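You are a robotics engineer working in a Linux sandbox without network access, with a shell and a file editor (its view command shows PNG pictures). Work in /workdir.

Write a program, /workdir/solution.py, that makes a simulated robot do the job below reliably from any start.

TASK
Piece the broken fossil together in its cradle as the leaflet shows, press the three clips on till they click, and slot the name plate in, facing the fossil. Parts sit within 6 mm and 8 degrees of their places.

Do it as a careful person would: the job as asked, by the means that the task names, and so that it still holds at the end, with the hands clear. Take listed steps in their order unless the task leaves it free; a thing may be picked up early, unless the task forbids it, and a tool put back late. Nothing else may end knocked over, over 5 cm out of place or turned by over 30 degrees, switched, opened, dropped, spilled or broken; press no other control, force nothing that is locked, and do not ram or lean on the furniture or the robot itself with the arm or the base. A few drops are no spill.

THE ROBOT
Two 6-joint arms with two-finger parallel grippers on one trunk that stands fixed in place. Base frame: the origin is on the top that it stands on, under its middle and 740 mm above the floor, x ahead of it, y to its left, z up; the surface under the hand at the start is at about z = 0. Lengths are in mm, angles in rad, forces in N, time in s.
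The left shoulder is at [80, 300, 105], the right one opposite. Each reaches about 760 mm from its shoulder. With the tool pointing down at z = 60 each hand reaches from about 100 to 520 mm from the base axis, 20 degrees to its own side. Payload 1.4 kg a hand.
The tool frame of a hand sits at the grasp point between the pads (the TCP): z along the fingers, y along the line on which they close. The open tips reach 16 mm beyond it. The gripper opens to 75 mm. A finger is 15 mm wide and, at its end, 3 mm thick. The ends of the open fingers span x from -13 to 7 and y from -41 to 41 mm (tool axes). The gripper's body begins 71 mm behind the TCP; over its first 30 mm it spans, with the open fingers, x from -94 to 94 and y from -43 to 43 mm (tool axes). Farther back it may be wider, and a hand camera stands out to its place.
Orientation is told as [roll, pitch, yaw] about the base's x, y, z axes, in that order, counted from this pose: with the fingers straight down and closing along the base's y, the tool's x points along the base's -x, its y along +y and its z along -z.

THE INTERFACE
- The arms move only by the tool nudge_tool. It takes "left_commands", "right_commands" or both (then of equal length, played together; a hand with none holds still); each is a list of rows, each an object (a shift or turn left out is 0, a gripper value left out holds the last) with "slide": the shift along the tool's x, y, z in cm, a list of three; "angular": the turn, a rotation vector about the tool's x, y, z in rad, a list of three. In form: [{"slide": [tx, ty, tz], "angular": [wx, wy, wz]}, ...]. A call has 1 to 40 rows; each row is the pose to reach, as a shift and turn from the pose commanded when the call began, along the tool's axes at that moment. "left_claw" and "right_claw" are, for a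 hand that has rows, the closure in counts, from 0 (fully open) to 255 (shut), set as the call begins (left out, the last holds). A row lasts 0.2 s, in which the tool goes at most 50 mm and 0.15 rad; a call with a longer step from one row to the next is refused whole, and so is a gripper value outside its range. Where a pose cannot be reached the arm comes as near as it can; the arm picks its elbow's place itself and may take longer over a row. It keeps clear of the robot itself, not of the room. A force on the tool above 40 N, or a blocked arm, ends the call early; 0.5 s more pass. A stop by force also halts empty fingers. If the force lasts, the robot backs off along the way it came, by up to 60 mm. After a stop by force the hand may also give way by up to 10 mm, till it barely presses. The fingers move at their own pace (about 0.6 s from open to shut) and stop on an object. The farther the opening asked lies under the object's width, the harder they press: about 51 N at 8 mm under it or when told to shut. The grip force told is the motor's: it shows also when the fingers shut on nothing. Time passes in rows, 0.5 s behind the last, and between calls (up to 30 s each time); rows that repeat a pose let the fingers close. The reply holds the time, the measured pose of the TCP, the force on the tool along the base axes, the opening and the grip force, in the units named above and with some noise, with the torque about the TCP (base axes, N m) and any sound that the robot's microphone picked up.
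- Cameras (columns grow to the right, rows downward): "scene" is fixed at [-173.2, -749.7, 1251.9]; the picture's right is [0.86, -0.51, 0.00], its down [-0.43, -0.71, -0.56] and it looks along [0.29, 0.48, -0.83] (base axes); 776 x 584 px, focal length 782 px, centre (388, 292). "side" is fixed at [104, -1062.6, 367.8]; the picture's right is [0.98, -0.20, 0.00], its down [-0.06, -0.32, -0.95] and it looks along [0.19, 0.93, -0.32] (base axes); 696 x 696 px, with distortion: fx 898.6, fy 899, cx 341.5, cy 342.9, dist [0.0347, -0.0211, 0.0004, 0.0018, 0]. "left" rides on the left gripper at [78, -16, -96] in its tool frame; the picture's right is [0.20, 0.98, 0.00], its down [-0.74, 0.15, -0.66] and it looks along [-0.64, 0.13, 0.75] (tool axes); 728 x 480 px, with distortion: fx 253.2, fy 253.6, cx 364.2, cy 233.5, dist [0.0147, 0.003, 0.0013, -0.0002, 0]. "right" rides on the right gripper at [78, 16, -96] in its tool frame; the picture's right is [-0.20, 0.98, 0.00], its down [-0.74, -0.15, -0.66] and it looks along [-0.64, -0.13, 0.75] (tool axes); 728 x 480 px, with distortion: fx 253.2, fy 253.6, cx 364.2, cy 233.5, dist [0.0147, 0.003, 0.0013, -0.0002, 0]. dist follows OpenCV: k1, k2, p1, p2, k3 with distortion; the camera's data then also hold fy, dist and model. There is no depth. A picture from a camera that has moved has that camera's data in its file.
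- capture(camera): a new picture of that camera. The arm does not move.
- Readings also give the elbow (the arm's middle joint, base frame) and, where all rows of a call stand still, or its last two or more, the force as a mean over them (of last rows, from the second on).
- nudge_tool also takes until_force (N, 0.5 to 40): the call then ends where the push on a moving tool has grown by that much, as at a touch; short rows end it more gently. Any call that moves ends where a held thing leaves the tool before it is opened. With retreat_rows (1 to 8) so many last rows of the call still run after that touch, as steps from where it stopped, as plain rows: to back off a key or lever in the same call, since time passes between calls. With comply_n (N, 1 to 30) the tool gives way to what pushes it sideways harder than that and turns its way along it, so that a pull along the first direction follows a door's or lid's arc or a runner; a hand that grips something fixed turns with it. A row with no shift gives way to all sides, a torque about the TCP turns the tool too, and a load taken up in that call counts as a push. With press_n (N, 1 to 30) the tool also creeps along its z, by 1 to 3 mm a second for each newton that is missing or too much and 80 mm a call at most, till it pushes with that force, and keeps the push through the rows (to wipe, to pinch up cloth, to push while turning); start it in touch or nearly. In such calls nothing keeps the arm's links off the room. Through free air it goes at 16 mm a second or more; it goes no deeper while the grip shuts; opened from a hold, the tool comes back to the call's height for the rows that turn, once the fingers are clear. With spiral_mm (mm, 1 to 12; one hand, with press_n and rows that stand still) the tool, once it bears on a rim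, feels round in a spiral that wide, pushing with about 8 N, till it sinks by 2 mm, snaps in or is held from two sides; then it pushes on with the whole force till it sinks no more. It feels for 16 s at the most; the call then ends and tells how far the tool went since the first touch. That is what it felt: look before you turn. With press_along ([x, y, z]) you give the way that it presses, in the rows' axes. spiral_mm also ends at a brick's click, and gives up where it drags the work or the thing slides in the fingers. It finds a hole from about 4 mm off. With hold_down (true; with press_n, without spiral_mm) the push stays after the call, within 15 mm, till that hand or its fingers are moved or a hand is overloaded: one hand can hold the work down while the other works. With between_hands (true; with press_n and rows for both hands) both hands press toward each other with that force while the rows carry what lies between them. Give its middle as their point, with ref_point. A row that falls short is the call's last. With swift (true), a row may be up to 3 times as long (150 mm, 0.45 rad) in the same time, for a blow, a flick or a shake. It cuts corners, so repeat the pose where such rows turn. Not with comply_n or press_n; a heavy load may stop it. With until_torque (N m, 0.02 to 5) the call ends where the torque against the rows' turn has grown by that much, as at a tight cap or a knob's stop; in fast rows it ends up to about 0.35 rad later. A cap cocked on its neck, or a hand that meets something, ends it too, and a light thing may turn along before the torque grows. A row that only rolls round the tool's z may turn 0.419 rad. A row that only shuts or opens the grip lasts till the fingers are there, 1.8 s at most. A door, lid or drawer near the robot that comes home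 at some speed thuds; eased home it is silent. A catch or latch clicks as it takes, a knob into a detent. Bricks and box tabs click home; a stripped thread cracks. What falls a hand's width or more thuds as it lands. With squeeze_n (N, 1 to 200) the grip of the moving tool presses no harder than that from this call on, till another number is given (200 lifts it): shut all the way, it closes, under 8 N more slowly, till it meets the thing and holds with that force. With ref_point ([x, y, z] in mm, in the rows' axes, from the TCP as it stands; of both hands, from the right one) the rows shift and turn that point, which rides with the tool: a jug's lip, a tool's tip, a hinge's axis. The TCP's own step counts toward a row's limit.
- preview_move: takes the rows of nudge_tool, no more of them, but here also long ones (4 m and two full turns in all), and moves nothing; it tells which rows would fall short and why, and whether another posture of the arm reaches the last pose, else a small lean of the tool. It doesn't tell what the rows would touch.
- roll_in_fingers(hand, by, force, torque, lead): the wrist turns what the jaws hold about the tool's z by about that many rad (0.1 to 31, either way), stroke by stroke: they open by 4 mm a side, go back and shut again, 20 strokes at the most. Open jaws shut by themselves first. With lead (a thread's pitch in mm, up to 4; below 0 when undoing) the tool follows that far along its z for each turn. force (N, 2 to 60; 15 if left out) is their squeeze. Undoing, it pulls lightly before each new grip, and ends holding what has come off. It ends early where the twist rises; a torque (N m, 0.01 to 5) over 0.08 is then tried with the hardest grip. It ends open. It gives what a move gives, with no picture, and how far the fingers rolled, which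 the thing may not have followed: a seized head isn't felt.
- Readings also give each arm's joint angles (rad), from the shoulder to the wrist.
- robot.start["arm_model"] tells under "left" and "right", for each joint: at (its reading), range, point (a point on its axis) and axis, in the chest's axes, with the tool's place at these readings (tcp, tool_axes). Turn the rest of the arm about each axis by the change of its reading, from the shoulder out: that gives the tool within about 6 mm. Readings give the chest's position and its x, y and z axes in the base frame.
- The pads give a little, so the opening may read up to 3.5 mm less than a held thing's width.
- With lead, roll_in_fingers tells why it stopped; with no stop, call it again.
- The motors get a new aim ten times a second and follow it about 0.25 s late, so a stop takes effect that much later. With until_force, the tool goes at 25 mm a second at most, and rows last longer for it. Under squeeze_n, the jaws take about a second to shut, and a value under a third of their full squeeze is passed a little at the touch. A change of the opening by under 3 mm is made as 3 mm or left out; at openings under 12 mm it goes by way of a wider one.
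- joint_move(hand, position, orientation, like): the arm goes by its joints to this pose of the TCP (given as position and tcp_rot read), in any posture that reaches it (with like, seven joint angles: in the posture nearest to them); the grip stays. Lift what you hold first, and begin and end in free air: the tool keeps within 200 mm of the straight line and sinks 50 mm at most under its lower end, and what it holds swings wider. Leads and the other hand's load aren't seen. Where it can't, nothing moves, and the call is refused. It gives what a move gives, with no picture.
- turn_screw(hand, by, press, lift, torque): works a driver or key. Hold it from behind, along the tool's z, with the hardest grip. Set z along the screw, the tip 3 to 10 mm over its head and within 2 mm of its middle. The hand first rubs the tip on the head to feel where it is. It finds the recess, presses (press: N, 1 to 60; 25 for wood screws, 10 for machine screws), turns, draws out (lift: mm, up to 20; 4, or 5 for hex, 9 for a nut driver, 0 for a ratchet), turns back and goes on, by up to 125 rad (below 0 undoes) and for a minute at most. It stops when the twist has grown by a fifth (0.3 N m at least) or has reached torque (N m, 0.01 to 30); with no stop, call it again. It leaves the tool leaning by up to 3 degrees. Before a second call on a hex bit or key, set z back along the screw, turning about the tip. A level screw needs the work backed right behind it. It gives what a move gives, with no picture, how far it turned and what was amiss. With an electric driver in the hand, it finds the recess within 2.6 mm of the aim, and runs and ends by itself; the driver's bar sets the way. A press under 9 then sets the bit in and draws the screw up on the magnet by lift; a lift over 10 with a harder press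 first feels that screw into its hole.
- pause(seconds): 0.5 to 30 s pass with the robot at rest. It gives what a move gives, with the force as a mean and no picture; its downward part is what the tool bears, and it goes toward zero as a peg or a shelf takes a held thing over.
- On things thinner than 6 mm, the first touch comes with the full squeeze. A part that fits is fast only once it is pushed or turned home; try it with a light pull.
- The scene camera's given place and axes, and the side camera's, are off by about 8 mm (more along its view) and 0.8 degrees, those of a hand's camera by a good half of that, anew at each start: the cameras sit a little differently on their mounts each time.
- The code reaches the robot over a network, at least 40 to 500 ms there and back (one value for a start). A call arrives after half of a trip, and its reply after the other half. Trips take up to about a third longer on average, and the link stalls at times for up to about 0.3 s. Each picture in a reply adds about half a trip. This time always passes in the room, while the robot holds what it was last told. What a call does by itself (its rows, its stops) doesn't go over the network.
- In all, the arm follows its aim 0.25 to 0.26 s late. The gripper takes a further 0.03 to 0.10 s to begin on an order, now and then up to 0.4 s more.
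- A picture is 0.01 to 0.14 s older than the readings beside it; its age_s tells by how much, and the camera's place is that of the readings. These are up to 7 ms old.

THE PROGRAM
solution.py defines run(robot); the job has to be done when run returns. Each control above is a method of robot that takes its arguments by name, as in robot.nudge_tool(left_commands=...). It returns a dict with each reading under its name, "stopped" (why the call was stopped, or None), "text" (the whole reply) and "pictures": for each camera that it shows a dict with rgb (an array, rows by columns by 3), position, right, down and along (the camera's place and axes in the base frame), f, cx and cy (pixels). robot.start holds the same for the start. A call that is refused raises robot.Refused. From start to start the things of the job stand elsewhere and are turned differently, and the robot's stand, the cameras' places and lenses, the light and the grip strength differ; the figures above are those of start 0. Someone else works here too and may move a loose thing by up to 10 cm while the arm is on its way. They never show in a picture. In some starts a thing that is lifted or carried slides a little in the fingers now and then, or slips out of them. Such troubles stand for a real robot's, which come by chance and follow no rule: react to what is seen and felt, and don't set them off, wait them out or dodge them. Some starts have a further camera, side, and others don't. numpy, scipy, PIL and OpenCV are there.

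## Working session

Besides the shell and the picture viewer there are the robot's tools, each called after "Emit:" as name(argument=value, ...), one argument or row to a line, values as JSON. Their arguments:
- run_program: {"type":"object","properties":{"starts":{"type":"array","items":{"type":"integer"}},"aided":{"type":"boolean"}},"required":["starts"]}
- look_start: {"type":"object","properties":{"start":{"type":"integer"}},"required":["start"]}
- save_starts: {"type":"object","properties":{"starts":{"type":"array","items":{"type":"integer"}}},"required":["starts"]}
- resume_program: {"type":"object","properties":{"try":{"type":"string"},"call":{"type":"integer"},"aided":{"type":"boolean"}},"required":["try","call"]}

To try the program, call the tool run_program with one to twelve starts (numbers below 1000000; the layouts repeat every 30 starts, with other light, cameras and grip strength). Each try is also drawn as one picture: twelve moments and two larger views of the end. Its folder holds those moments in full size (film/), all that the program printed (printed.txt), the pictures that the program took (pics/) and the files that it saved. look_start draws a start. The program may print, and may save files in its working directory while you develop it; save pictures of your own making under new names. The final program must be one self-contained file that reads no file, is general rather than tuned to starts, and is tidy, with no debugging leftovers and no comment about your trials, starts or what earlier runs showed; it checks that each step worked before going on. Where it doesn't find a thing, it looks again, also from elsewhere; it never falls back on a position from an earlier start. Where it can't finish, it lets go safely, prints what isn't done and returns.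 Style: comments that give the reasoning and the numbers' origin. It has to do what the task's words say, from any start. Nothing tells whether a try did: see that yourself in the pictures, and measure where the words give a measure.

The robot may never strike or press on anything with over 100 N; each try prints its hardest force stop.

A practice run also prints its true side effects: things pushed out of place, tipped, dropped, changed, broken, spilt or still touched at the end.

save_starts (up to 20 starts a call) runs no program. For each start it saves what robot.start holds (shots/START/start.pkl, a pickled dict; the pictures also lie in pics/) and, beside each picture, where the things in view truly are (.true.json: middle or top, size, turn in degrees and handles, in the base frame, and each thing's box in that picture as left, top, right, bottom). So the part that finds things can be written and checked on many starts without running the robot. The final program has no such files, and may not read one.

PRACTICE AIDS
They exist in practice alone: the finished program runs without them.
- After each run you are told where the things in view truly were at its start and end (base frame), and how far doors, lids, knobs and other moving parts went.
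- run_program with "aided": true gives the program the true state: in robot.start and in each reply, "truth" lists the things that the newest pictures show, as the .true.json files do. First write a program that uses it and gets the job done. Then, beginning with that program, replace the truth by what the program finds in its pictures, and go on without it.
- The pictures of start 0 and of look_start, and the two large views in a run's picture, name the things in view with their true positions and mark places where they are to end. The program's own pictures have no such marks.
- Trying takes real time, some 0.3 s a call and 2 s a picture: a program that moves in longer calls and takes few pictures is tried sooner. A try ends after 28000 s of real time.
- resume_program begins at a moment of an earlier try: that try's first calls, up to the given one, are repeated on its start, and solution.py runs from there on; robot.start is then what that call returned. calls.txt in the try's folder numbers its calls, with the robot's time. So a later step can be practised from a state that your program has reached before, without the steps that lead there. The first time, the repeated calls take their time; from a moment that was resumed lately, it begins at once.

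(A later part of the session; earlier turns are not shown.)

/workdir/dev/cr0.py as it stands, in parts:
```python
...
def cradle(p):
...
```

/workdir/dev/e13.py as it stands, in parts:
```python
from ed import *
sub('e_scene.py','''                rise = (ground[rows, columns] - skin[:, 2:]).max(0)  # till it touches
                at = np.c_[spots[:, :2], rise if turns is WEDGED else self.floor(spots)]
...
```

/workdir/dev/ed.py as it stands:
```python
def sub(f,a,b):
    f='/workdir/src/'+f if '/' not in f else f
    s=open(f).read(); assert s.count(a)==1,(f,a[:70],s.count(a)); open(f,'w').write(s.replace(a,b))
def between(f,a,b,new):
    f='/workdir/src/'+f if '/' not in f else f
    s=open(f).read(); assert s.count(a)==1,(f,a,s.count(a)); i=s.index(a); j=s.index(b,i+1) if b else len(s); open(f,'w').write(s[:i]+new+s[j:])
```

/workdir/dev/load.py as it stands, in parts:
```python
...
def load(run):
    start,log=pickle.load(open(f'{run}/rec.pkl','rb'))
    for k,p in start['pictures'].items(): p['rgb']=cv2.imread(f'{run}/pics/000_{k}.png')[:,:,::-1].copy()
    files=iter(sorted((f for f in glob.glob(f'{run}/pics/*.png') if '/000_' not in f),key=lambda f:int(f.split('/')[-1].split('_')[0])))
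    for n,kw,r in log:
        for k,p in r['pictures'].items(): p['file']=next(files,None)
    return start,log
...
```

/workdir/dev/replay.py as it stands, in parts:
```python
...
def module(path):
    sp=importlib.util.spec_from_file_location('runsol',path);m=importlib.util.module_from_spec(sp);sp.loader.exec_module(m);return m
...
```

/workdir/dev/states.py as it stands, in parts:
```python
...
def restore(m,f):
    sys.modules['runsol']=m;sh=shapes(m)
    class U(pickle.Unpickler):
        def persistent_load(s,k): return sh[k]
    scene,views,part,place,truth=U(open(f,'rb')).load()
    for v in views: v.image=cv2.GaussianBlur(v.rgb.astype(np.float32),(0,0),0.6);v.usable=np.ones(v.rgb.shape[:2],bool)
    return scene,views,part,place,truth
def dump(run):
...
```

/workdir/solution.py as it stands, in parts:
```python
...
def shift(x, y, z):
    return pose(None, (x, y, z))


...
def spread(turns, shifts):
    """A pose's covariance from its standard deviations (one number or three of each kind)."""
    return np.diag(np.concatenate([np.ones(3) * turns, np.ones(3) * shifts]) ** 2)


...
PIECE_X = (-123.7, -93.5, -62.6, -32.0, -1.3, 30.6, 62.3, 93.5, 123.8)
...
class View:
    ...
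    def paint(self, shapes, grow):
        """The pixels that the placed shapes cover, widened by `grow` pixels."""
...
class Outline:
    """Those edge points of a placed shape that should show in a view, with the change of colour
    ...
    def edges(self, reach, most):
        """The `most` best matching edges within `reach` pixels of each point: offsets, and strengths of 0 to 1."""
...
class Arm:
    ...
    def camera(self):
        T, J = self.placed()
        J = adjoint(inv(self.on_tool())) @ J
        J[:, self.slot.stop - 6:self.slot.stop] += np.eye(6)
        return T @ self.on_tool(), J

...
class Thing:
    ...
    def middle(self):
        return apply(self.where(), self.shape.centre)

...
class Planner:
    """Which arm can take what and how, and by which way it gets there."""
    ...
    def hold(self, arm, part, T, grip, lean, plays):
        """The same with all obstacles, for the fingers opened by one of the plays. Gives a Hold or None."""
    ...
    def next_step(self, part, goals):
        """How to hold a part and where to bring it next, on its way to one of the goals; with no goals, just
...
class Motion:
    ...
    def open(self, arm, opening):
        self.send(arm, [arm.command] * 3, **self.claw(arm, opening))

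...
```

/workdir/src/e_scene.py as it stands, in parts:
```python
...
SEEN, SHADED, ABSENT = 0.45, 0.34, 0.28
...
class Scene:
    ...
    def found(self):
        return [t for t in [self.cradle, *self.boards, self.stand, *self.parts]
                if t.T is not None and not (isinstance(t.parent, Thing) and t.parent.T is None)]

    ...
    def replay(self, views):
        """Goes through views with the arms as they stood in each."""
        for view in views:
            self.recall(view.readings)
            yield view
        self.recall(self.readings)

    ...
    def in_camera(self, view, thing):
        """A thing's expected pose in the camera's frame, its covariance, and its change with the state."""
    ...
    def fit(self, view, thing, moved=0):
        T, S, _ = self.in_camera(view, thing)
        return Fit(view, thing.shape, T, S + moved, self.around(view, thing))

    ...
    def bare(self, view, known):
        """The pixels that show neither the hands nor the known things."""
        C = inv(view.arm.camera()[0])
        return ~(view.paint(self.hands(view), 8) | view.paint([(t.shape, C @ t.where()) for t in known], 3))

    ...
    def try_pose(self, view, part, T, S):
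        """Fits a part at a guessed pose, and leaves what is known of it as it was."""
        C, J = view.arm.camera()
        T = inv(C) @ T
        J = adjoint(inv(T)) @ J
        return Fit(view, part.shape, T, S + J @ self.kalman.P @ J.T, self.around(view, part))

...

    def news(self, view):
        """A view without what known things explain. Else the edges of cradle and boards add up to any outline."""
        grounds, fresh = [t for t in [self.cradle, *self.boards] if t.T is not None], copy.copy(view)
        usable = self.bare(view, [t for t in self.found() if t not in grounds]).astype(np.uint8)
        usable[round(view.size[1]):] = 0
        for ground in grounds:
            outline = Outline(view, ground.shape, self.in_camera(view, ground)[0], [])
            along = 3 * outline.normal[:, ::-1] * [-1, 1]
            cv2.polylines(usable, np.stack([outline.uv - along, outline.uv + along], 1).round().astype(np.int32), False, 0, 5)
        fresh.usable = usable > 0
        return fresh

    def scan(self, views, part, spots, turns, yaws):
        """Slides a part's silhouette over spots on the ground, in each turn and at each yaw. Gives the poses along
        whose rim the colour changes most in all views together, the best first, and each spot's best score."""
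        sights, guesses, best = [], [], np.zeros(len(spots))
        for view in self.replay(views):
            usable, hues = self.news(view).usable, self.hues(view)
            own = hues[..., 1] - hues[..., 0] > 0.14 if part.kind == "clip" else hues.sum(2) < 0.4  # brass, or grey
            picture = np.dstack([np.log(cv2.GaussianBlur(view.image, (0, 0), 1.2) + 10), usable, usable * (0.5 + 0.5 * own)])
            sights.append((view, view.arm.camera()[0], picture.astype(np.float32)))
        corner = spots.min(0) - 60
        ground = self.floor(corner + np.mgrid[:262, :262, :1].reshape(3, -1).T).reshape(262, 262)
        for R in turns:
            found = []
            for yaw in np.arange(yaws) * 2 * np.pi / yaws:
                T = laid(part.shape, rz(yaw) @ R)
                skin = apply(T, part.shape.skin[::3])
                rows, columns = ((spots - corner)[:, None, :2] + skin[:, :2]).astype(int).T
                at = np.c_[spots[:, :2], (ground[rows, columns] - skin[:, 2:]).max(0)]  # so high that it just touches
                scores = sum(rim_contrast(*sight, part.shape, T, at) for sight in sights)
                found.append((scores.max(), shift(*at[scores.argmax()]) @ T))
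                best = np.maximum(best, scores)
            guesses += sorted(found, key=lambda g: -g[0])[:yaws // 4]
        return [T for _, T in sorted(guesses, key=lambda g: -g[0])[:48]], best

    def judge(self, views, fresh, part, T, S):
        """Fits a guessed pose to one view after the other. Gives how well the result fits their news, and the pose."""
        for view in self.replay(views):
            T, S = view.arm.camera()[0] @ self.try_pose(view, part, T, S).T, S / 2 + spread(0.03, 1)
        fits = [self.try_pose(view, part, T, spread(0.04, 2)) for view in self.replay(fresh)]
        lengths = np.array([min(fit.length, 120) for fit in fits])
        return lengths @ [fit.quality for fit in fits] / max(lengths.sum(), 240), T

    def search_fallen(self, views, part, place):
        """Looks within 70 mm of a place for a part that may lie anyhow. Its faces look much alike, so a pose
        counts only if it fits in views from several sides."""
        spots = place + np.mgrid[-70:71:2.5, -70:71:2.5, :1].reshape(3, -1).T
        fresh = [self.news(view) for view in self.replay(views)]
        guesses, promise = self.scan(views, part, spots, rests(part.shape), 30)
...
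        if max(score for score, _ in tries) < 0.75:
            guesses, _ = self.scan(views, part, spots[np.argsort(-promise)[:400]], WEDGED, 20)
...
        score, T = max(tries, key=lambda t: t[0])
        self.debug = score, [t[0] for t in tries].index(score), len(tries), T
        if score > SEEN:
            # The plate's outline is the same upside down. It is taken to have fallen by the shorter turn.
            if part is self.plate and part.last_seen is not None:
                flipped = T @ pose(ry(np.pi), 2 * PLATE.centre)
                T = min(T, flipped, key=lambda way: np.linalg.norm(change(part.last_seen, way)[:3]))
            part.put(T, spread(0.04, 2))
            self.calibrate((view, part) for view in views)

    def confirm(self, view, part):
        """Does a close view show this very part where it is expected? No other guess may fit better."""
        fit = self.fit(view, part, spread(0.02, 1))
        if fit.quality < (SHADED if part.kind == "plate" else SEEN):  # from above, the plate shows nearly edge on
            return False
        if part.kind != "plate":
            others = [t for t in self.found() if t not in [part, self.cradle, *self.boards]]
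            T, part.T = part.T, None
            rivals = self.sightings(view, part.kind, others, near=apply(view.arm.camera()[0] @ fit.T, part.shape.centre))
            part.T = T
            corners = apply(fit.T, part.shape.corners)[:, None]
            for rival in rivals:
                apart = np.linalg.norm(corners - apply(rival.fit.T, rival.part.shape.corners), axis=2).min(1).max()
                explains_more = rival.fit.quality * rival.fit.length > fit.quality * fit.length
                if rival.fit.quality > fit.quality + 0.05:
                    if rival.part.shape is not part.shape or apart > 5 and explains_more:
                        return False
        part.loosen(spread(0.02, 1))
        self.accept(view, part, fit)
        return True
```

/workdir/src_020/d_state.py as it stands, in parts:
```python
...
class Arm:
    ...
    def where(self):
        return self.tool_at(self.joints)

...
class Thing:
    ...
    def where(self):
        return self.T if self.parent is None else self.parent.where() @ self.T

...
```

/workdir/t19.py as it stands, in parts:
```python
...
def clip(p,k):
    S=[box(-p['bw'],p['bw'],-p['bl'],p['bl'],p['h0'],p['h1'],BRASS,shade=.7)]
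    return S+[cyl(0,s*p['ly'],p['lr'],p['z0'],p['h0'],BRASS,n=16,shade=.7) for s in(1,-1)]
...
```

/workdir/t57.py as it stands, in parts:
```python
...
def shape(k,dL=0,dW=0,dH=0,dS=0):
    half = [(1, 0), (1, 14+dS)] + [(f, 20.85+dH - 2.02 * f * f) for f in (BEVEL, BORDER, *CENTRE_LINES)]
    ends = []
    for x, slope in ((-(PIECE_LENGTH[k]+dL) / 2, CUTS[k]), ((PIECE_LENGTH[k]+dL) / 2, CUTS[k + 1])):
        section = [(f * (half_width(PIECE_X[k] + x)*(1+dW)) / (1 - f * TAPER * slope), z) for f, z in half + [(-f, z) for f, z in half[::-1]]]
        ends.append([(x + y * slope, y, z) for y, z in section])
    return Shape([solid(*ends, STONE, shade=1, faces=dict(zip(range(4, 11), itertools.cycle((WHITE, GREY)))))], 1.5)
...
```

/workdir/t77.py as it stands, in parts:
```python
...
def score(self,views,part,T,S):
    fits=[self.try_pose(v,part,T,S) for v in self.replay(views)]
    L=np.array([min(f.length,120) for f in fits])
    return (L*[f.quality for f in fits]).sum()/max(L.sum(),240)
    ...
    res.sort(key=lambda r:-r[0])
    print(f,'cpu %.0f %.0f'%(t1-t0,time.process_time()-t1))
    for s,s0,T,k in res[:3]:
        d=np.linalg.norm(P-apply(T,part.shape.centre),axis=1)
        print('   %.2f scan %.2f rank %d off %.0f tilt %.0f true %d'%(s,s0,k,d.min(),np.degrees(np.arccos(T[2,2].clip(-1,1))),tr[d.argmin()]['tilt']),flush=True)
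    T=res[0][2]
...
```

```bash
cd /workdir && sort o75.txt | cut -c1-100
```

```text
                     ~~~~~~~~~~~^^^^^^^^^^^^^^^^^^^^^^^^^^^^^^^^^^
                     ~~~~~~~~~~~^^^^^^^^^^^^^^^^^^^^^^^^^^^^^^^^^^
                     ~~~~~~~~~~~^^^^^^^^^^^^^^^^^^^^^^^^^^^^^^^^^^
                     ~~~~~~~~~~~^^^^^^^^^^^^^^^^^^^^^^^^^^^^^^^^^^
               ~~~~~^^^^^^^^^^^^^^^^^^^^^^^^^^^^^^^^^^^^^^^^^^^^^^^^^
               ~~~~~^^^^^^^^^^^^^^^^^^^^^^^^^^^^^^^^^^^^^^^^^^^^^^^^^
               ~~~~~^^^^^^^^^^^^^^^^^^^^^^^^^^^^^^^^^^^^^^^^^^^^^^^^^
               ~~~~~^^^^^^^^^^^^^^^^^^^^^^^^^^^^^^^^^^^^^^^^^^^^^^^^^
    def label(im,t): cv2.putText(im,t,(4,14),0,.5,(255,255,255),3);cv2.putText(im,t,(4,14),0,.5,(0,0
    def label(im,t): cv2.putText(im,t,(4,14),0,.5,(255,255,255),3);cv2.putText(im,t,(4,14),0,.5,(0,0
    def label(im,t): cv2.putText(im,t,(4,14),0,.5,(255,255,255),3);cv2.putText(im,t,(4,14),0,.5,(0,0
    def label(im,t): cv2.putText(im,t,(4,14),0,.5,(255,255,255),3);cv2.putText(im,t,(4,14),0,.5,(0,0
    ims.append(label(crop(im,c,240,220),f[11:-4]+' %.2f'%fit.quality))
    ims.append(label(crop(im,c,240,220),f[11:-4]+' %.2f'%fit.quality))
    ims.append(label(crop(im,c,240,220),f[11:-4]+' %.2f'%fit.quality))
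    ims.append(label(crop(im,c,240,220),f[11:-4]+' %.2f'%fit.quality))
  File "/workdir/dev/replay.py", line 41, in label
  File "/workdir/dev/replay.py", line 41, in label
  File "/workdir/dev/replay.py", line 41, in label
  File "/workdir/dev/replay.py", line 41, in label
  File "/workdir/t75.py", line 22, in <module>
  File "/workdir/t75.py", line 22, in <module>
  File "/workdir/t75.py", line 22, in <module>
  File "/workdir/t75.py", line 22, in <module>
017_start19_226    piece 0.73 #49/90 off   5 tilt  91 true  90 (nearest 61) cpu 21 
017_start24_156    piece 0.43 #10/90 off  13 tilt  86 true  90 (nearest 48) cpu 32 none
017_start24_166    piece 0.55 #31/90 off  12 tilt  84 true  90 (nearest 7) cpu 34 
017_start24_178    piece 0.58 #26/90 off  12 tilt  84 true  90 (nearest 9) cpu 33 
017_start24_209    piece 0.60 # 0/90 off  13 tilt  92 true  90 (nearest 24) cpu 25 
018_start39_348    clip  0.11 #28/69 off 154 tilt  64 true  90 (nearest 209) cpu 29 none
018_start40_277    piece 0.81 #22/42 off   6 tilt  88 true  90 (nearest 33) cpu 15 
018_start40_304    piece 0.73 # 2/90 off   4 tilt  83 true  90 (nearest 13) cpu 34 
018_start40_387    piece 0.73 #30/90 off   2 tilt  94 true 180 (nearest 52) cpu 26 
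018_start40_406    piece 0.84 #16/42 off   2 tilt  90 true  90 (nearest 60) cpu 11 
018_start40_430    piece 0.76 #43/90 off   1 tilt  87 true  90 (nearest 15) cpu 29 
018_start40_454    piece 0.78 # 4/42 off   2 tilt  90 true  90 (nearest 7) cpu 13 
018_start40_478    piece 0.76 #12/42 off   2 tilt  90 true  90 (nearest 11) cpu 12 
018_start40_504    piece 0.79 # 0/42 off   2 tilt  90 true  90 (nearest 7) cpu 12 
019_start48_153    piece 0.48 # 4/90 off   7 tilt  93 true  90 (nearest 60) cpu 29 
019_start48_510    plate 0.91 # 3/21 off   4 tilt   1 true   0 (nearest 57) cpu 7 
019_start50_105    piece 0.61 #55/90 off   5 tilt  88 true  90 (nearest 6) cpu 31 
019_start50_145    piece 0.64 #88/90 off   5 tilt  89 true  90 (nearest 5) cpu 31 
019_start50_54     piece 0.70 #13/90 off  28 tilt  92 true 180 (nearest 112) cpu 27 <<<
019_start50_92     piece 0.65 # 8/90 off   7 tilt  97 true  90 (nearest 18) cpu 29 
019_start51_327    piece 0.18 #25/90 off  96 tilt  93 true   0 (nearest 33) cpu 28 none
019_start51_353    piece 0.19 #16/90 off  87 tilt  93 true   0 (nearest 29) cpu 29 none
019_start52_160    piece 0.47 #29/90 off  14 tilt  95 true  64 (nearest 42) cpu 30 
019_start52_178    piece 0.60 #60/90 off   9 tilt  64 true  64 (nearest 33) cpu 31 
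019_start52_186    piece 0.58 #56/90 off   8 tilt  65 true  64 (nearest 29) cpu 32 
019_start52_192    piece 0.58 #46/90 off   8 tilt  65 true  64 (nearest 26) cpu 31 
019_start52_574    plate 0.98 # 5/21 off  14 tilt   0 true   0 (nearest 57) cpu 6 
019_start53_487    plate 0.98 #11/21 off   6 tilt  90 true  90 (nearest 56) cpu 7 
019_start55_188    piece 0.66 # 8/90 off   6 tilt  91 true  90 (nearest 61) cpu 31 
019_start55_412    clip  0.72 #25/69 off   4 tilt  34 true  34 (nearest 14) cpu 30 
019_start55_422    clip  0.73 #34/69 off   4 tilt  34 true  34 (nearest 3) cpu 25 
019_start55_989    plate 0.90 # 5/21 off   9 tilt   1 true   0 (nearest 61) cpu 5 
020_start14_125    piece 0.55 #48/90 off  11 tilt  90 true  90 (nearest 11) cpu 25 
020_start14_393    piece 0.67 #64/90 off  14 tilt  39 true  37 (nearest 15) cpu 26 
020_start14_460    piece 0.67 #51/90 off  12 tilt  39 true  37 (nearest 13) cpu 28 
020_start14_52     piece 0.52 # 6/90 off  34 tilt 119 true 180 (nearest 117) cpu 26 <<<
020_start14_62     piece 0.41 #70/90 off  98 tilt  93 true 180 (nearest 159) cpu 26 none
020_start14_701    plate 0.97 # 6/21 off  12 tilt   1 true   0 (nearest 38) cpu 6 
020_start14_98     piece 0.66 #73/90 off   7 tilt 175 true 180 (nearest 8) cpu 30 
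020_start26_519    plate 0.42 # 8/69 off 236 tilt 117 true  90 (nearest 178) cpu 23 none
020_start26_53     piece 0.88 # 8/42 off   6 tilt 179 true 180 (nearest 21) cpu 10 
020_start26_553    plate 0.31 #62/69 off 245 tilt  81 true  90 (nearest 225) cpu 20 none
020_start26_624    plate 0.59 #29/69 off 279 tilt  88 true  90 (nearest 361) cpu 17 <<<
020_start26_647    plate 0.77 #28/69 off 147 tilt 143 true  90 (nearest 126) cpu 21 <<<
020_start26_687    plate 0.90 #48/69 off 101 tilt 144 true  90 (nearest 108) cpu 22 <<<
020_start26_705    plate 0.64 #34/69 off 101 tilt 163 true  90 (nearest 97) cpu 18 <<<
020_start26_82     piece 0.88 #11/42 off  12 tilt  89 true  90 (nearest 12) cpu 11 
020_start26_90     piece 0.87 #12/42 off  12 tilt  88 true  90 (nearest 7) cpu 11 
020_start26_98     piece 0.87 #26/42 off  13 tilt  87 true  90 (nearest 5) cpu 12 
020_start28_238    piece 0.95 # 3/42 off   7 tilt 175 true 180 (nearest 70) cpu 11 
020_start29_268    piece 0.47 # 4/90 off  10 tilt 102 true 143 (nearest 48) cpu 26 
020_start29_274    piece 0.46 #29/90 off   6 tilt 172 true 143 (nearest 3) cpu 26 
020_start29_280    piece 0.52 #69/90 off   9 tilt 164 true 143 (nearest 5) cpu 26 
020_start50_125    piece 0.32 #20/90 off 144 tilt 177 true   0 (nearest 92) cpu 29 none
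020_start50_133    piece 0.80 #66/90 off   1 tilt 151 true 150 (nearest 13) cpu 28 
020_start50_240    piece 0.81 #87/90 off  12 tilt 167 true 180 (nearest 53) cpu 25 
020_start50_265    piece 0.78 #72/90 off  13 tilt 106 true  90 (nearest 18) cpu 27 
020_start50_719    plate 0.94 # 3/21 off  11 tilt   0 true   0 (nearest 76) cpu 6 
020_start50_84     piece 0.12 #47/90 off  46 tilt  32 true 150 (nearest 118) cpu 39 none
020_start51_327    piece 0.87 #79/90 off   9 tilt 179 true 180 (nearest 33) cpu 36 
020_start51_335    piece 0.84 #50/90 off  10 tilt 178 true 180 (nearest 30) cpu 35 
020_start51_344    piece 0.92 #16/42 off  10 tilt 170 true 180 (nearest 5) cpu 15 
020_start51_373    piece 0.71 # 3/90 off   9 tilt  92 true  90 (nearest 10) cpu 40 
020_start51_681    plate 0.95 # 7/21 off  11 tilt  88 true  92 (nearest 71) cpu 8 
020_start55_469    plate 0.92 # 5/21 off   9 tilt   0 true   0 (nearest 60) cpu 8 
>  - Expected Ptr<cv::UMat> for argument 'img'
>  - Expected Ptr<cv::UMat> for argument 'img'
>  - Expected Ptr<cv::UMat> for argument 'img'
>  - Expected Ptr<cv::UMat> for argument 'img'
>  - Layout of the output array img is incompatible with cv::Mat
>  - Layout of the output array img is incompatible with cv::Mat
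>  - Layout of the output array img is incompatible with cv::Mat
>  - Layout of the output array img is incompatible with cv::Mat
> Overload resolution failed:
> Overload resolution failed:
> Overload resolution failed:
> Overload resolution failed:
Traceback (most recent call last):
Traceback (most recent call last):
Traceback (most recent call last):
Traceback (most recent call last):
cv2.error: OpenCV(4.12.0) :-1: error: (-5:Bad argument) in function 'putText'
cv2.error: OpenCV(4.12.0) :-1: error: (-5:Bad argument) in function 'putText'
cv2.error: OpenCV(4.12.0) :-1: error: (-5:Bad argument) in function 'putText'
cv2.error: OpenCV(4.12.0) :-1: error: (-5:Bad argument) in function 'putText'
```

```bash
cd /workdir && cat > dev/e14.py <<'EOF'
from ed import *
between('e_scene.py','    def news(self, view):','        corner = spots.min(0) - 60','''    def news(self, view, kind):
        """A view without what known things explain: else the edges of cradle and boards add up to any outline.
        It also marks the pixels that have the hue of a kind of part, which is brass or grey."""
        grounds, fresh, hues = [t for t in [self.cradle, *self.boards] if t.T is not None], copy.copy(view), self.hues(view)
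        usable = self.bare(view, [t for t in self.found() if t not in grounds]).astype(np.uint8)
        usable[round(view.size[1]):] = 0
        for outline in (Outline(view, ground.shape, self.in_camera(view, ground)[0], []) for ground in grounds):
            if outline.length:
                along = 3 * outline.normal[:, ::-1] * [-1, 1]
                dashes = np.stack([outline.uv - along, outline.uv + along], 1)[outline.edges(2.5, 1)[1][:, 0] > 0.3]
                cv2.polylines(usable, dashes.round().astype(np.int32), False, 0, 5)
        fresh.usable = usable > 0
        fresh.own = hues[..., 1] - hues[..., 0] > 0.14 if kind == "clip" else hues.sum(2) < 0.4
        return fresh

    def scan(self, fresh, part, spots, turns, yaws):
        """Slides a part's silhouette over spots on the ground, in each turn and at each yaw. Gives the poses along
        whose rim the colour changes most in all views together, the best first, and each spot's best score."""
        sights, guesses, best = [], [], np.zeros(len(spots))
        for view in self.replay(fresh):
            picture = np.dstack([np.log(cv2.GaussianBlur(view.image, (0, 0), 1.2) + 10), view.usable,
                                 view.usable * (0.5 + 0.5 * view.own)])
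            sights.append((view, view.arm.camera()[0], picture.astype(np.float32)))
''')
sub('e_scene.py','''        lengths = np.array([min(fit.length, 120) for fit in fits])
        return lengths @ [fit.quality for fit in fits] / max(lengths.sum(), 240), T
''','''        lengths = np.array([min(fit.length, 120) for fit in fits])
        inside = np.concatenate([v.own[v.paint([(part.shape, fit.T)], 0) & v.usable] for v, fit in zip(fresh, fits)])
        self.log.append((T, [(f.quality, f.length) for f in fits], [(f.quality, f.length) for f in [self.try_pose(view, part, T, spread(0.04, 2)) for view in self.replay(views)]], inside.sum() / (1 + len(inside))))
        return lengths @ [fit.quality for fit in fits] / max(lengths.sum(), 240), T
''')
sub('e_scene.py','self.news(view) for view','self.news(view, part.kind) for view')
sub('e_scene.py','self.scan(views, part, spots, rests','self.scan(fresh, part, spots, rests')
sub('e_scene.py','self.scan(views, part, spots[np','self.scan(fresh, part, spots[np')
EOF
cd dev && python e14.py; cd .. && python dev/build.py && cat > t78.py <<'EOF'
import sys,glob,pickle,time
sys.path[:0]=['/workdir/dev','/workdir']
from states import *
m=module('solution.py')
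NAME={'piece':'fossil piece','clip':'bridge clip','plate':'name plate'}
for f in sys.argv[1:]:
    self,views,part,place,truth=restore(m,f)
    self.log=[]
    known=[t.middle() for t in self.parts if t.kind==part.kind and t.T is not None]
    tr=[t for t in truth if t['name']==NAME[part.kind] and all(np.linalg.norm(k-t['centre'])>17 for k in known)]
    self.search_fallen(views,part,place)
    pickle.dump((part.kind,part.shape.centre,place,tr,self.log),open('fallen/'+f[7:],'wb'))
EOF
ls states/*.pkl | OMP_NUM_THREADS=1 xargs -P2 -n4 python t78.py > o75.txt 2>&1; cat o75.txt | head
```

```text
2232 lines
Still running in the background as job /tmp/bash_jobs.1000/689c91cb171b (pid 10641).
```

```bash
cd /workdir; cat o75.txt | head; cat > t79.py <<'EOF'
import glob,pickle,numpy as np,sys
def sc(fs,floor=240):
    L=np.array([min(l,120) for q,l in fs]);return L@[q for q,l in fs]/max(L.sum(),floor)
rules={'novel':lambda n,f,o:sc(n),'full':lambda n,f,o:sc(f),'mean':lambda n,f,o:(sc(n)+sc(f))/2,'min':lambda n,f,o:min(sc(n),sc(f))}
print(' '*25+''.join('%-26s'%r for r in rules))
for f in sorted(glob.glob('fallen/*.pkl')):
    kind,c,place,tr,log=pickle.load(open(f,'rb'))
    row=''
    near=min([np.linalg.norm((np.array(t['centre'])-place)[:2]) for t in tr],default=999)
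    bad=False
    for name,r in rules.items():
        lim={'piece':.7,'clip':.5,'plate':.7}[kind]
        T,n,fu,o=max(log,key=lambda l:r(*l[1:])*(l[3]>lim))
        s=r(n,fu,o)*(o>lim);mid=T[:3,:3]@c+T[:3,3];tilt=np.degrees(np.arccos(T[2,2].clip(-1,1)))
        t=min(tr,key=lambda t:np.linalg.norm(mid-t['centre']),default=None)
        off=np.linalg.norm(mid-t['centre']) if t else 999
        verdict='ok' if off<17 and abs(tilt-t['tilt'])<14 else 'TILT' if off<17 else 'FALSE'
        bad|=verdict!='ok' or s<.5
        row+='%.2f %-5s %3d %3d %.2f   '%(s,verdict,off,tilt,o)
    if bad: print('%-15s %-5s %3d'%(f[7:-4].replace('start',''),kind,near),row)
EOF
python t79.py
```

```text
                         novel                     full                      mean                      min                       
017_24_156      piece  48 0.46 ok     13  89 0.91   0.46 FALSE  17  81 0.92   0.46 ok     13  89 0.91   0.46 ok     13  89 0.91   
018_39_348      clip  209 0.00 FALSE 194 180 0.00   0.00 FALSE 194 180 0.00   0.00 FALSE 194 180 0.00   0.00 FALSE 194 180 0.00   
018_40_387      piece  52 0.74 TILT    3  76 1.00   0.70 ok      3 178 1.00   0.70 TILT    3  76 1.00   0.70 ok      3 178 1.00   
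019_48_153      piece  60 0.48 ok      6  92 1.00   0.48 ok      6  92 1.00   0.48 ok      6  92 1.00   0.48 ok      6  92 1.00   
019_50_54       piece 112 0.70 FALSE  23 105 1.00   0.70 FALSE  23 105 1.00   0.70 FALSE  23 105 1.00   0.70 FALSE  23 105 1.00   
019_51_327      piece 137 0.11 FALSE 157  98 0.72   0.13 FALSE 157  98 0.72   0.12 FALSE 157  98 0.72   0.11 FALSE 157  98 0.72   
019_51_353      piece 139 0.13 FALSE 161  74 0.75   0.25 FALSE 171 115 1.00   0.15 FALSE 161  74 0.75   0.13 FALSE 161  74 0.75   
019_52_160      piece  48 0.48 TILT   12  94 0.90   0.52 TILT   12  94 0.90   0.50 TILT   12  94 0.90   0.48 TILT   12  94 0.90   
019_52_178      piece  33 0.58 TILT   14  82 0.97   0.60 FALSE  28  90 0.98   0.57 TILT   12  81 0.97   0.56 TILT   12  81 0.97   
019_52_186      piece  29 0.56 ok      8  64 1.00   0.64 FALSE  28  95 0.96   0.59 FALSE  28  95 0.96   0.54 TILT   16  82 0.98   
019_52_192      piece  26 0.57 ok      8  64 0.99   0.54 TILT   16  82 0.97   0.55 ok      8  64 0.99   0.54 TILT   16  82 0.97   
019_55_412      clip   14 0.53 FALSE  42  91 0.84   0.46 TILT    3 169 0.71   0.47 TILT    3 169 0.71   0.46 TILT    3 169 0.71   
019_55_422      clip    3 0.55 TILT   14 171 0.73   0.53 TILT   14 171 0.73   0.54 TILT   14 171 0.73   0.53 TILT   14 171 0.73   
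020_14_393      piece  15 0.51 FALSE  22  93 0.99   0.52 FALSE  22  93 0.99   0.51 FALSE  22  93 0.99   0.51 FALSE  22  93 0.99   
020_14_52       piece 117 0.27 FALSE  43  83 1.00   0.29 FALSE  74 157 1.00   0.27 FALSE  43  83 1.00   0.26 FALSE  43  83 1.00   
020_14_62       piece 159 0.41 FALSE  97  92 1.00   0.40 FALSE  84 157 0.99   0.37 FALSE  97  92 1.00   0.35 FALSE  79 170 1.00   
020_26_519      plate 178 0.25 FALSE 129 161 0.78   0.35 FALSE 122 119 0.99   0.26 FALSE 129 161 0.78   0.25 FALSE 129 161 0.78   
020_26_531      plate 221 0.35 FALSE 243 102 0.87   0.36 FALSE 251  12 1.00   0.32 FALSE 243 102 0.87   0.30 FALSE 243 102 0.87   
020_26_543      plate 225 0.14 FALSE 238 119 0.76   0.21 FALSE 252 103 0.89   0.14 FALSE 238 119 0.76   0.14 FALSE 238 119 0.76   
020_26_553      plate 225 0.07 FALSE 246  36 0.91   0.28 FALSE 246  36 0.91   0.17 FALSE 246  36 0.91   0.07 FALSE 246  36 0.91   
020_26_624      plate 361 0.56 FALSE 283  27 0.96   0.56 FALSE 283  27 0.96   0.56 FALSE 283  27 0.96   0.56 FALSE 283  27 0.96   
020_26_647      plate 126 0.47 FALSE  72  74 0.79   0.47 FALSE  72  74 0.79   0.47 FALSE  72  74 0.79   0.47 FALSE  72  74 0.79   
020_26_687      plate 108 0.39 FALSE  97  80 0.71   0.39 FALSE  97  80 0.71   0.39 FALSE  97  80 0.71   0.39 FALSE  97  80 0.71   
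020_26_705      plate  97 0.33 FALSE 149 153 0.78   0.32 FALSE 149 153 0.78   0.32 FALSE 149 153 0.78   0.32 FALSE 149 153 0.78   
020_28_354      piece 148 0.25 FALSE 182  90 1.00   0.30 FALSE 146  88 0.97   0.25 FALSE 182  90 1.00   0.25 FALSE 182  90 1.00   
020_29_268      piece  48 0.63 TILT    5 164 0.96   0.65 ok      5 146 0.96   0.60 ok      5 146 0.96   0.58 TILT    5 169 0.96   
020_29_274      piece   3 0.48 TILT    6 164 0.97   0.54 TILT    5 171 0.97   0.51 TILT    6 164 0.97   0.48 TILT    6 164 0.97   
020_29_280      piece   5 0.51 TILT    6 168 0.96   0.56 TILT    9 172 0.97   0.52 TILT    9 172 0.97   0.51 TILT    6 168 0.96   
020_50_125      piece 133 0.21 FALSE 209  93 0.99   0.25 FALSE 208  96 1.00   0.18 FALSE  55  76 0.99   0.18 FALSE  56  70 0.99   
020_50_265      piece  18 0.78 TILT   13 106 1.00   0.78 TILT   13 106 1.00   0.78 TILT   13 106 1.00   0.78 TILT   13 106 1.00   
020_50_84       piece 118 0.12 FALSE  48  50 1.00   0.22 FALSE  76  97 1.00   0.13 FALSE  46  53 1.00   0.12 FALSE  48  50 1.00   
```

```bash
cd /workdir && cat > dev/e15.py <<'EOF'
from ed import *
between('e_scene.py','    def scan(self, fresh, part','        corner = spots.min(0) - 60','''    def scan(self, views, fresh, part, spots, turns, yaws):
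        """Slides a part's silhouette over spots on the ground, in each turn and at each yaw. Gives the poses along
        whose rim the colour changes most in all views together, the best first, and each spot's best score."""
        sights, guesses, best = [], [], np.zeros(len(spots))
        for view, new in zip(self.replay(views), fresh):
            picture = np.dstack([np.log(cv2.GaussianBlur(view.image, (0, 0), 1.2) + 10), new.usable,
                                 new.usable * (0.5 + 0.5 * new.own)])
            sights.append((view, view.arm.camera()[0], picture.astype(np.float32)))
''')
sub('e_scene.py','self.scan(fresh, part, spots, rests','self.scan(views, fresh, part, spots, rests')
sub('e_scene.py','self.scan(fresh, part, spots[np','self.scan(views, fresh, part, spots[np')
EOF
cd dev && python e15.py; cd .. && python dev/build.py && ls states/{017_start24_156,018_start40_387,019_start48_153,019_start52_1*,019_start55_4*,020_start14_393,020_start14_460,020_start26_6*,020_start26_7*,020_start29*,020_start50_265,020_start50_133,020_start14_125}.pkl | OMP_NUM_THREADS=1 xargs -P2 -n2 python t78.py > o75.txt 2>&1; cat o75.txt | head; python t79.py
```

```text
2232 lines
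                         novel                     full                      mean                      min                       
017_24_156      piece  48 0.46 ok     13  89 0.91   0.46 FALSE  17  81 0.92   0.46 ok     13  89 0.91   0.46 ok     13  89 0.91   
018_39_348      clip  209 0.00 FALSE 194 180 0.00   0.00 FALSE 194 180 0.00   0.00 FALSE 194 180 0.00   0.00 FALSE 194 180 0.00   
018_40_387      piece  52 0.73 TILT    2  94 0.99   0.74 TILT    2 135 1.00   0.73 TILT    2 135 1.00   0.73 TILT    2 135 1.00   
019_48_153      piece  60 0.48 ok      6  92 1.00   0.49 ok      6  92 1.00   0.49 ok      6  92 1.00   0.48 ok      6  92 1.00   
019_50_54       piece 112 0.70 FALSE  23 105 1.00   0.70 FALSE  23 105 1.00   0.70 FALSE  23 105 1.00   0.70 FALSE  23 105 1.00   
019_51_327      piece 137 0.11 FALSE 157  98 0.72   0.13 FALSE 157  98 0.72   0.12 FALSE 157  98 0.72   0.11 FALSE 157  98 0.72   
019_51_353      piece 139 0.13 FALSE 161  74 0.75   0.25 FALSE 171 115 1.00   0.15 FALSE 161  74 0.75   0.13 FALSE 161  74 0.75   
019_52_160      piece  48 0.48 TILT   12  94 0.90   0.52 TILT   12  94 0.90   0.50 TILT   12  94 0.90   0.48 TILT   12  94 0.90   
019_52_178      piece  33 0.60 ok      8  64 1.00   0.56 TILT   12  81 0.97   0.57 ok      8  64 1.00   0.56 TILT   12  81 0.97   
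019_52_186      piece  29 0.56 ok      8  65 0.99   0.54 TILT   15  82 0.98   0.54 TILT   15  82 0.98   0.54 TILT   15  82 0.98   
019_52_192      piece  26 0.57 ok      8  64 0.99   0.55 TILT   16  82 0.98   0.56 TILT   16  82 0.98   0.55 TILT   16  82 0.98   
020_14_52       piece 117 0.27 FALSE  43  83 1.00   0.29 FALSE  74 157 1.00   0.27 FALSE  43  83 1.00   0.26 FALSE  43  83 1.00   
020_14_62       piece 159 0.41 FALSE  97  92 1.00   0.40 FALSE  84 157 0.99   0.37 FALSE  97  92 1.00   0.35 FALSE  79 170 1.00   
020_26_519      plate 178 0.25 FALSE 129 161 0.78   0.35 FALSE 122 119 0.99   0.26 FALSE 129 161 0.78   0.25 FALSE 129 161 0.78   
020_26_531      plate 221 0.35 FALSE 243 102 0.87   0.36 FALSE 251  12 1.00   0.32 FALSE 243 102 0.87   0.30 FALSE 243 102 0.87   
020_26_543      plate 225 0.14 FALSE 238 119 0.76   0.21 FALSE 252 103 0.89   0.14 FALSE 238 119 0.76   0.14 FALSE 238 119 0.76   
020_26_553      plate 225 0.07 FALSE 246  36 0.91   0.28 FALSE 246  36 0.91   0.17 FALSE 246  36 0.91   0.07 FALSE 246  36 0.91   
020_26_624      plate 361 0.47 FALSE 292 132 0.87   0.49 FALSE 287  87 1.00   0.47 FALSE 287  87 1.00   0.47 FALSE 292 132 0.87   
020_26_647      plate 126 0.46 FALSE 108  56 0.82   0.45 FALSE 108  56 0.82   0.45 FALSE 108  56 0.82   0.45 FALSE 108  56 0.82   
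020_26_687      plate 108 0.39 FALSE  97  80 0.71   0.39 FALSE  97  80 0.71   0.39 FALSE  97  80 0.71   0.39 FALSE  97  80 0.71   
020_26_705      plate  97 0.33 FALSE 149 153 0.78   0.32 FALSE 149 153 0.78   0.32 FALSE 149 153 0.78   0.32 FALSE 149 153 0.78   
020_28_354      piece 148 0.25 FALSE 182  90 1.00   0.30 FALSE 146  88 0.97   0.25 FALSE 182  90 1.00   0.25 FALSE 182  90 1.00   
020_29_268      piece  48 0.58 TILT    5 168 0.96   0.63 ok      7 145 0.96   0.58 TILT    5 168 0.96   0.58 TILT    5 168 0.96   
020_29_274      piece   3 0.54 TILT    7 161 0.97   0.64 ok     13 137 0.96   0.58 ok     13 137 0.96   0.54 TILT    7 161 0.97   
020_29_280      piece   5 0.53 TILT    4 173 0.96   0.56 TILT   10 172 0.97   0.54 TILT    7 127 0.96   0.52 TILT    7 127 0.96   
020_50_125      piece 133 0.21 FALSE 209  93 0.99   0.25 FALSE 208  96 1.00   0.18 FALSE  55  76 0.99   0.18 FALSE  56  70 0.99   
020_50_265      piece  18 0.78 TILT   13 106 1.00   0.78 TILT   13 106 1.00   0.78 TILT   13 106 1.00   0.78 TILT   13 106 1.00   
020_50_84       piece 118 0.12 FALSE  48  50 1.00   0.22 FALSE  76  97 1.00   0.13 FALSE  46  53 1.00   0.12 FALSE  48  50 1.00   
```

```bash
cd /workdir && cat > dev/e16.py <<'EOF'
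from ed import *
between('e_scene.py','        self.log.append(','    def search_fallen','''        plausible = inside.sum() > (0.5 if part.kind == "clip" else 0.7) * len(inside)  # glare takes some of the hue
        return plausible * lengths @ [fit.quality for fit in fits] / max(lengths.sum(), 240), T

''')
between('e_scene.py','        self.debug = score',"            # The plate's outline",'''        if score > (0.6 if part is self.plate else SEEN):  # the plate's edges are crisp, and the leaflet is full of boxes
''')
sub('e_scene.py','''        if fit.quality < (SHADED if part.kind == "plate" else SEEN):  # from above, the plate shows nearly edge on
''','''        # From above the plate shows nearly edge on, and a toppled piece is dark against its own shadow.
        if fit.quality < (SHADED if part.kind == "plate" or part.kind == "piece" and part.where()[2, 2] < 0.8 else SEEN):
''')
EOF
cd dev && python e16.py; cd .. && python dev/build.py && sed -n '/def news/,/def confirm/p' src/e_scene.py; cat t40.py | head -60
```

```text
2232 lines
    def news(self, view, kind):
        """A view without what known things explain: else the edges of cradle and boards add up to any outline.
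        It also marks the pixels that have the hue of a kind of part, which is brass or grey."""
        grounds, fresh, hues = [t for t in [self.cradle, *self.boards] if t.T is not None], copy.copy(view), self.hues(view)
        usable = self.bare(view, [t for t in self.found() if t not in grounds]).astype(np.uint8)
        usable[round(view.size[1]):] = 0
        for outline in (Outline(view, ground.shape, self.in_camera(view, ground)[0], []) for ground in grounds):
            if outline.length:
                along = 3 * outline.normal[:, ::-1] * [-1, 1]
                dashes = np.stack([outline.uv - along, outline.uv + along], 1)[outline.edges(2.5, 1)[1][:, 0] > 0.3]
                cv2.polylines(usable, dashes.round().astype(np.int32), False, 0, 5)
        fresh.usable = usable > 0
        fresh.own = hues[..., 1] - hues[..., 0] > 0.14 if kind == "clip" else hues.sum(2) < 0.4
        return fresh

    def scan(self, views, fresh, part, spots, turns, yaws):
        """Slides a part's silhouette over spots on the ground, in each turn and at each yaw. Gives the poses along
        whose rim the colour changes most in all views together, the best first, and each spot's best score."""
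        sights, guesses, best = [], [], np.zeros(len(spots))
        for view, new in zip(self.replay(views), fresh):
            picture = np.dstack([np.log(cv2.GaussianBlur(view.image, (0, 0), 1.2) + 10), new.usable,
                                 new.usable * (0.5 + 0.5 * new.own)])
            sights.append((view, view.arm.camera()[0], picture.astype(np.float32)))
        corner = spots.min(0) - 60
        ground = self.floor(corner + np.mgrid[:262, :262, :1].reshape(3, -1).T).reshape(262, 262)
        for R in turns:
            found = []
            for yaw in np.arange(yaws) * 2 * np.pi / yaws:
                T = laid(part.shape, rz(yaw) @ R)
                skin = apply(T, part.shape.skin[::3])
                rows, columns = ((spots - corner)[:, None, :2] + skin[:, :2]).astype(int).T
                at = np.c_[spots[:, :2], (ground[rows, columns] - skin[:, 2:]).max(0)]  # so high that it just touches
                scores = sum(rim_contrast(*sight, part.shape, T, at) for sight in sights)
                found.append((scores.max(), shift(*at[scores.argmax()]) @ T))
                best = np.maximum(best, scores)
            guesses += sorted(found, key=lambda g: -g[0])[:yaws // 4]
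        return [T for _, T in sorted(guesses, key=lambda g: -g[0])[:48]], best

    def judge(self, views, fresh, part, T, S):
        """Fits a guessed pose to one view after the other. Gives how well the result fits their news, and the pose."""
        for view in self.replay(views):
            T, S = view.arm.camera()[0] @ self.try_pose(view, part, T, S).T, S / 2 + spread(0.03, 1)
        fits = [self.try_pose(view, part, T, spread(0.04, 2)) for view in self.replay(fresh)]
        lengths = np.array([min(fit.length, 120) for fit in fits])
        inside = np.concatenate([v.own[v.paint([(part.shape, fit.T)], 0) & v.usable] for v, fit in zip(fresh, fits)])
        plausible = inside.sum() > (0.5 if part.kind == "clip" else 0.7) * len(inside)  # glare takes some of the hue
        return plausible * lengths @ [fit.quality for fit in fits] / max(lengths.sum(), 240), T

    def search_fallen(self, views, part, place):
        """Looks within 70 mm of a place for a part that may lie anyhow. Its faces look much alike, so a pose
        counts only if it fits in views from several sides."""
        spots = place + np.mgrid[-70:71:2.5, -70:71:2.5, :1].reshape(3, -1).T
        fresh = [self.news(view, part.kind) for view in self.replay(views)]
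        guesses, promise = self.scan(views, fresh, part, spots, rests(part.shape), 30)
        tries = [self.judge(views, fresh, part, *self.resting(part, T, 0.1, 2.5)) for T in guesses]
        if max(score for score, _ in tries) < 0.75:
            guesses, _ = self.scan(views, fresh, part, spots[np.argsort(-promise)[:400]], WEDGED, 20)
            tries += [self.judge(views, fresh, part, T, spread(0.15, 3)) for T in guesses]
        score, T = max(tries, key=lambda t: t[0])
        if score > (0.6 if part is self.plate else SEEN):  # the plate's edges are crisp, and the leaflet is full of boxes
            # The plate's outline is the same upside down. It is taken to have fallen by the shorter turn.
            if part is self.plate and part.last_seen is not None:
                flipped = T @ pose(ry(np.pi), 2 * PLATE.centre)
                T = min(T, flipped, key=lambda way: np.linalg.norm(change(part.last_seen, way)[:3]))
            part.put(T, spread(0.04, 2))
            self.calibrate((view, part) for view in views)

    def confirm(self, view, part):
from dev.load import *
def layout(s,seed=None):
    st=pickle.load(open(f'shots/{s}/start.pkl','rb'));S=Scene(st);th=truth('start%d'%s)
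    if seed is not None:
        rng=np.random.default_rng(seed)
        for a in S.arms: a.errors[:6]+=rng.normal(size=6)*Arm.DEVIATION[:6]*0.8
    def P(t,sh,z=None):
        R=rz(np.radians(t['yaw']))@ry(np.pi/2 if t['tilt']>60 else 0);T=pose(R,np.array(t['centre'])-R@sh.centre)
        if z is not None: T[2,3]=z
        return T
    I=np.eye(6)
    S.cradle.put(P([t for t in th if 'cradle' in t['name']][0],CRADLE,0),I)
    for b,t in zip(S.boards,[t for t in th if 'board' in t['name']]): b.put(P(t,BOARD,0),I)
    tp=[t for t in th if t['name']=='fossil piece'];tp.sort(key=lambda t:t['size'][1])
    if len(tp)<9 or len([t for t in th if t['name']=='bridge clip'])<3: print('incomplete truth',len(tp))
    for p,t in list(zip(S.pieces,tp))+list(zip(S.clips,[t for t in th if t['name']=='bridge clip'])):
        T=S.resting(p,P(t,p.shape),0.1,1)[0];T[2,3]=max(T[2,3],P(t,p.shape)[2,3]-1);p.put(T,I)
    T=P([t for t in th if 'plate' in t['name']][0],PLATE,9);S.plate.put(T,I);S.stand.put(T,I)
    return S
def simulate(s,seed=None):
    S=layout(s,seed);PL=Planner(S);C=S.cradle.T;out='%2d '%s;t0=time.time()
    todo=[(S.pieces[k],C@shift(PIECE_X[k],TROUGH_Y,DECK+.3),'p%d'%k) for k in range(8,-1,-1)]+[(c,C@shift(x,TROUGH_Y,DECK),'c') for c,x in zip(S.clips,STUDS_X)]+[(S.plate,C@shift(0,SLOT_Y,DECK),'P')]
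    for part,goal,nm in todo:
        if part.T is None: continue
        out+=' '+nm+':'
        for n in range(4):
            st=PL.next_step(part,[goal]+[goal@pose(rz(np.pi))]*(part.kind=='clip'))
            if st is None: out+='FAIL';break
            out+=st.hold.arm.name[0].upper()+{'home':'','down':'v','pass':'>'}[st.kind]
            if PL.daring: out+='D%d'%PL.daring
            if st.cost>5: out+='(%.0f)'%st.cost
            if st.kind=='pass': part.put(inv(st.taker.grip.G),np.eye(6),st.taker.arm);part.grip=st.taker.grip
            else: part.put(st.T,np.eye(6))
            if st.kind=='home': break
        part.put(goal,np.eye(6));part.done=True
    print(out,'%.0fs'%(time.time()-t0),flush=True)
if __name__=='__main__':
    for s in sys.argv[1:]: simulate(int(s))
```

```bash
cd /workdir && python -c "
import cv2,numpy as np
a=np.ones((9,9),np.uint8);cv2.polylines(a,np.zeros((0,2,2),np.int32),False,0,5);print('empty ok')"; cat > t80.py <<'EOF'
"""Plans for fallen parts in dumped states."""
import sys,glob,pickle,time
sys.path[:0]=['/workdir/dev','/workdir']
from states import *
m=module('solution.py')
for f in sys.argv[1:]:
    self,views,part,place,truth=restore(m,f)
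    self.search_fallen(views,part,place)
    if part.T is None: print(f,'none');continue
    PL=m.Planner(self);C=self.cradle.T
    goal=C@(m.shift(m.PIECE_X[self.pieces.index(part)],m.TROUGH_Y,m.DECK+.3) if part.kind=='piece' else m.shift(0,m.TROUGH_Y if part.kind=='clip' else m.SLOT_Y,m.DECK))
    t0=time.process_time();st=PL.next_step(part,[goal])
    print(f[7:-4],'tilt %.0f'%np.degrees(np.arccos(part.where()[2,2])),st and (st.kind,st.hold.arm.name,'grip %d w %.0f'%(st.hold.grip.number,st.hold.grip.width),'cost %.1f'%st.cost,'to tilt %.0f'%np.degrees(np.arccos(min(1,st.T[2,2]))),'daring',PL.daring),'cpu %.0f'%(time.process_time()-t0),flush=True)
EOF
ls states/{020_start29*,019_start52_178,020_start14_393,019_start55_412,020_start50_133,017_start24_156}.pkl | OMP_NUM_THREADS=1 timeout 560 xargs -P2 -n1 python t80.py
```

```text
empty ok
019_start52_178 tilt 65 ('down', 'left', 'grip 89 w 32', 'cost 10.1', 'to tilt 0', 'daring', 0) cpu 1
017_start24_156 tilt 93 ('down', 'left', 'grip 25 w 38', 'cost 6.8', 'to tilt 13', 'daring', 0) cpu 3
019_start55_412 tilt 34 ('home', 'left', 'grip 5 w 10', 'cost 2.8', 'to tilt 0', 'daring', 0) cpu 0
020_start14_393 tilt 38 ('down', 'right', 'grip 86 w 35', 'cost 10.4', 'to tilt 0', 'daring', 1) cpu 3
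020_start29_268 tilt 169 ('down', 'left', 'grip -76 w 42', 'cost 33.4', 'to tilt 114', 'daring', 0) cpu 2
020_start29_274 tilt 161 ('down', 'left', 'grip -76 w 40', 'cost 31.2', 'to tilt 103', 'daring', 0) cpu 2
020_start29_280 tilt 174 ('down', 'left', 'grip 53 w 30', 'cost 22.9', 'to tilt 103', 'daring', 0) cpu 3
020_start50_133 tilt 151 ('down', 'left', 'grip -76 w 36', 'cost 28.9', 'to tilt 94', 'daring', 0) cpu 3
```

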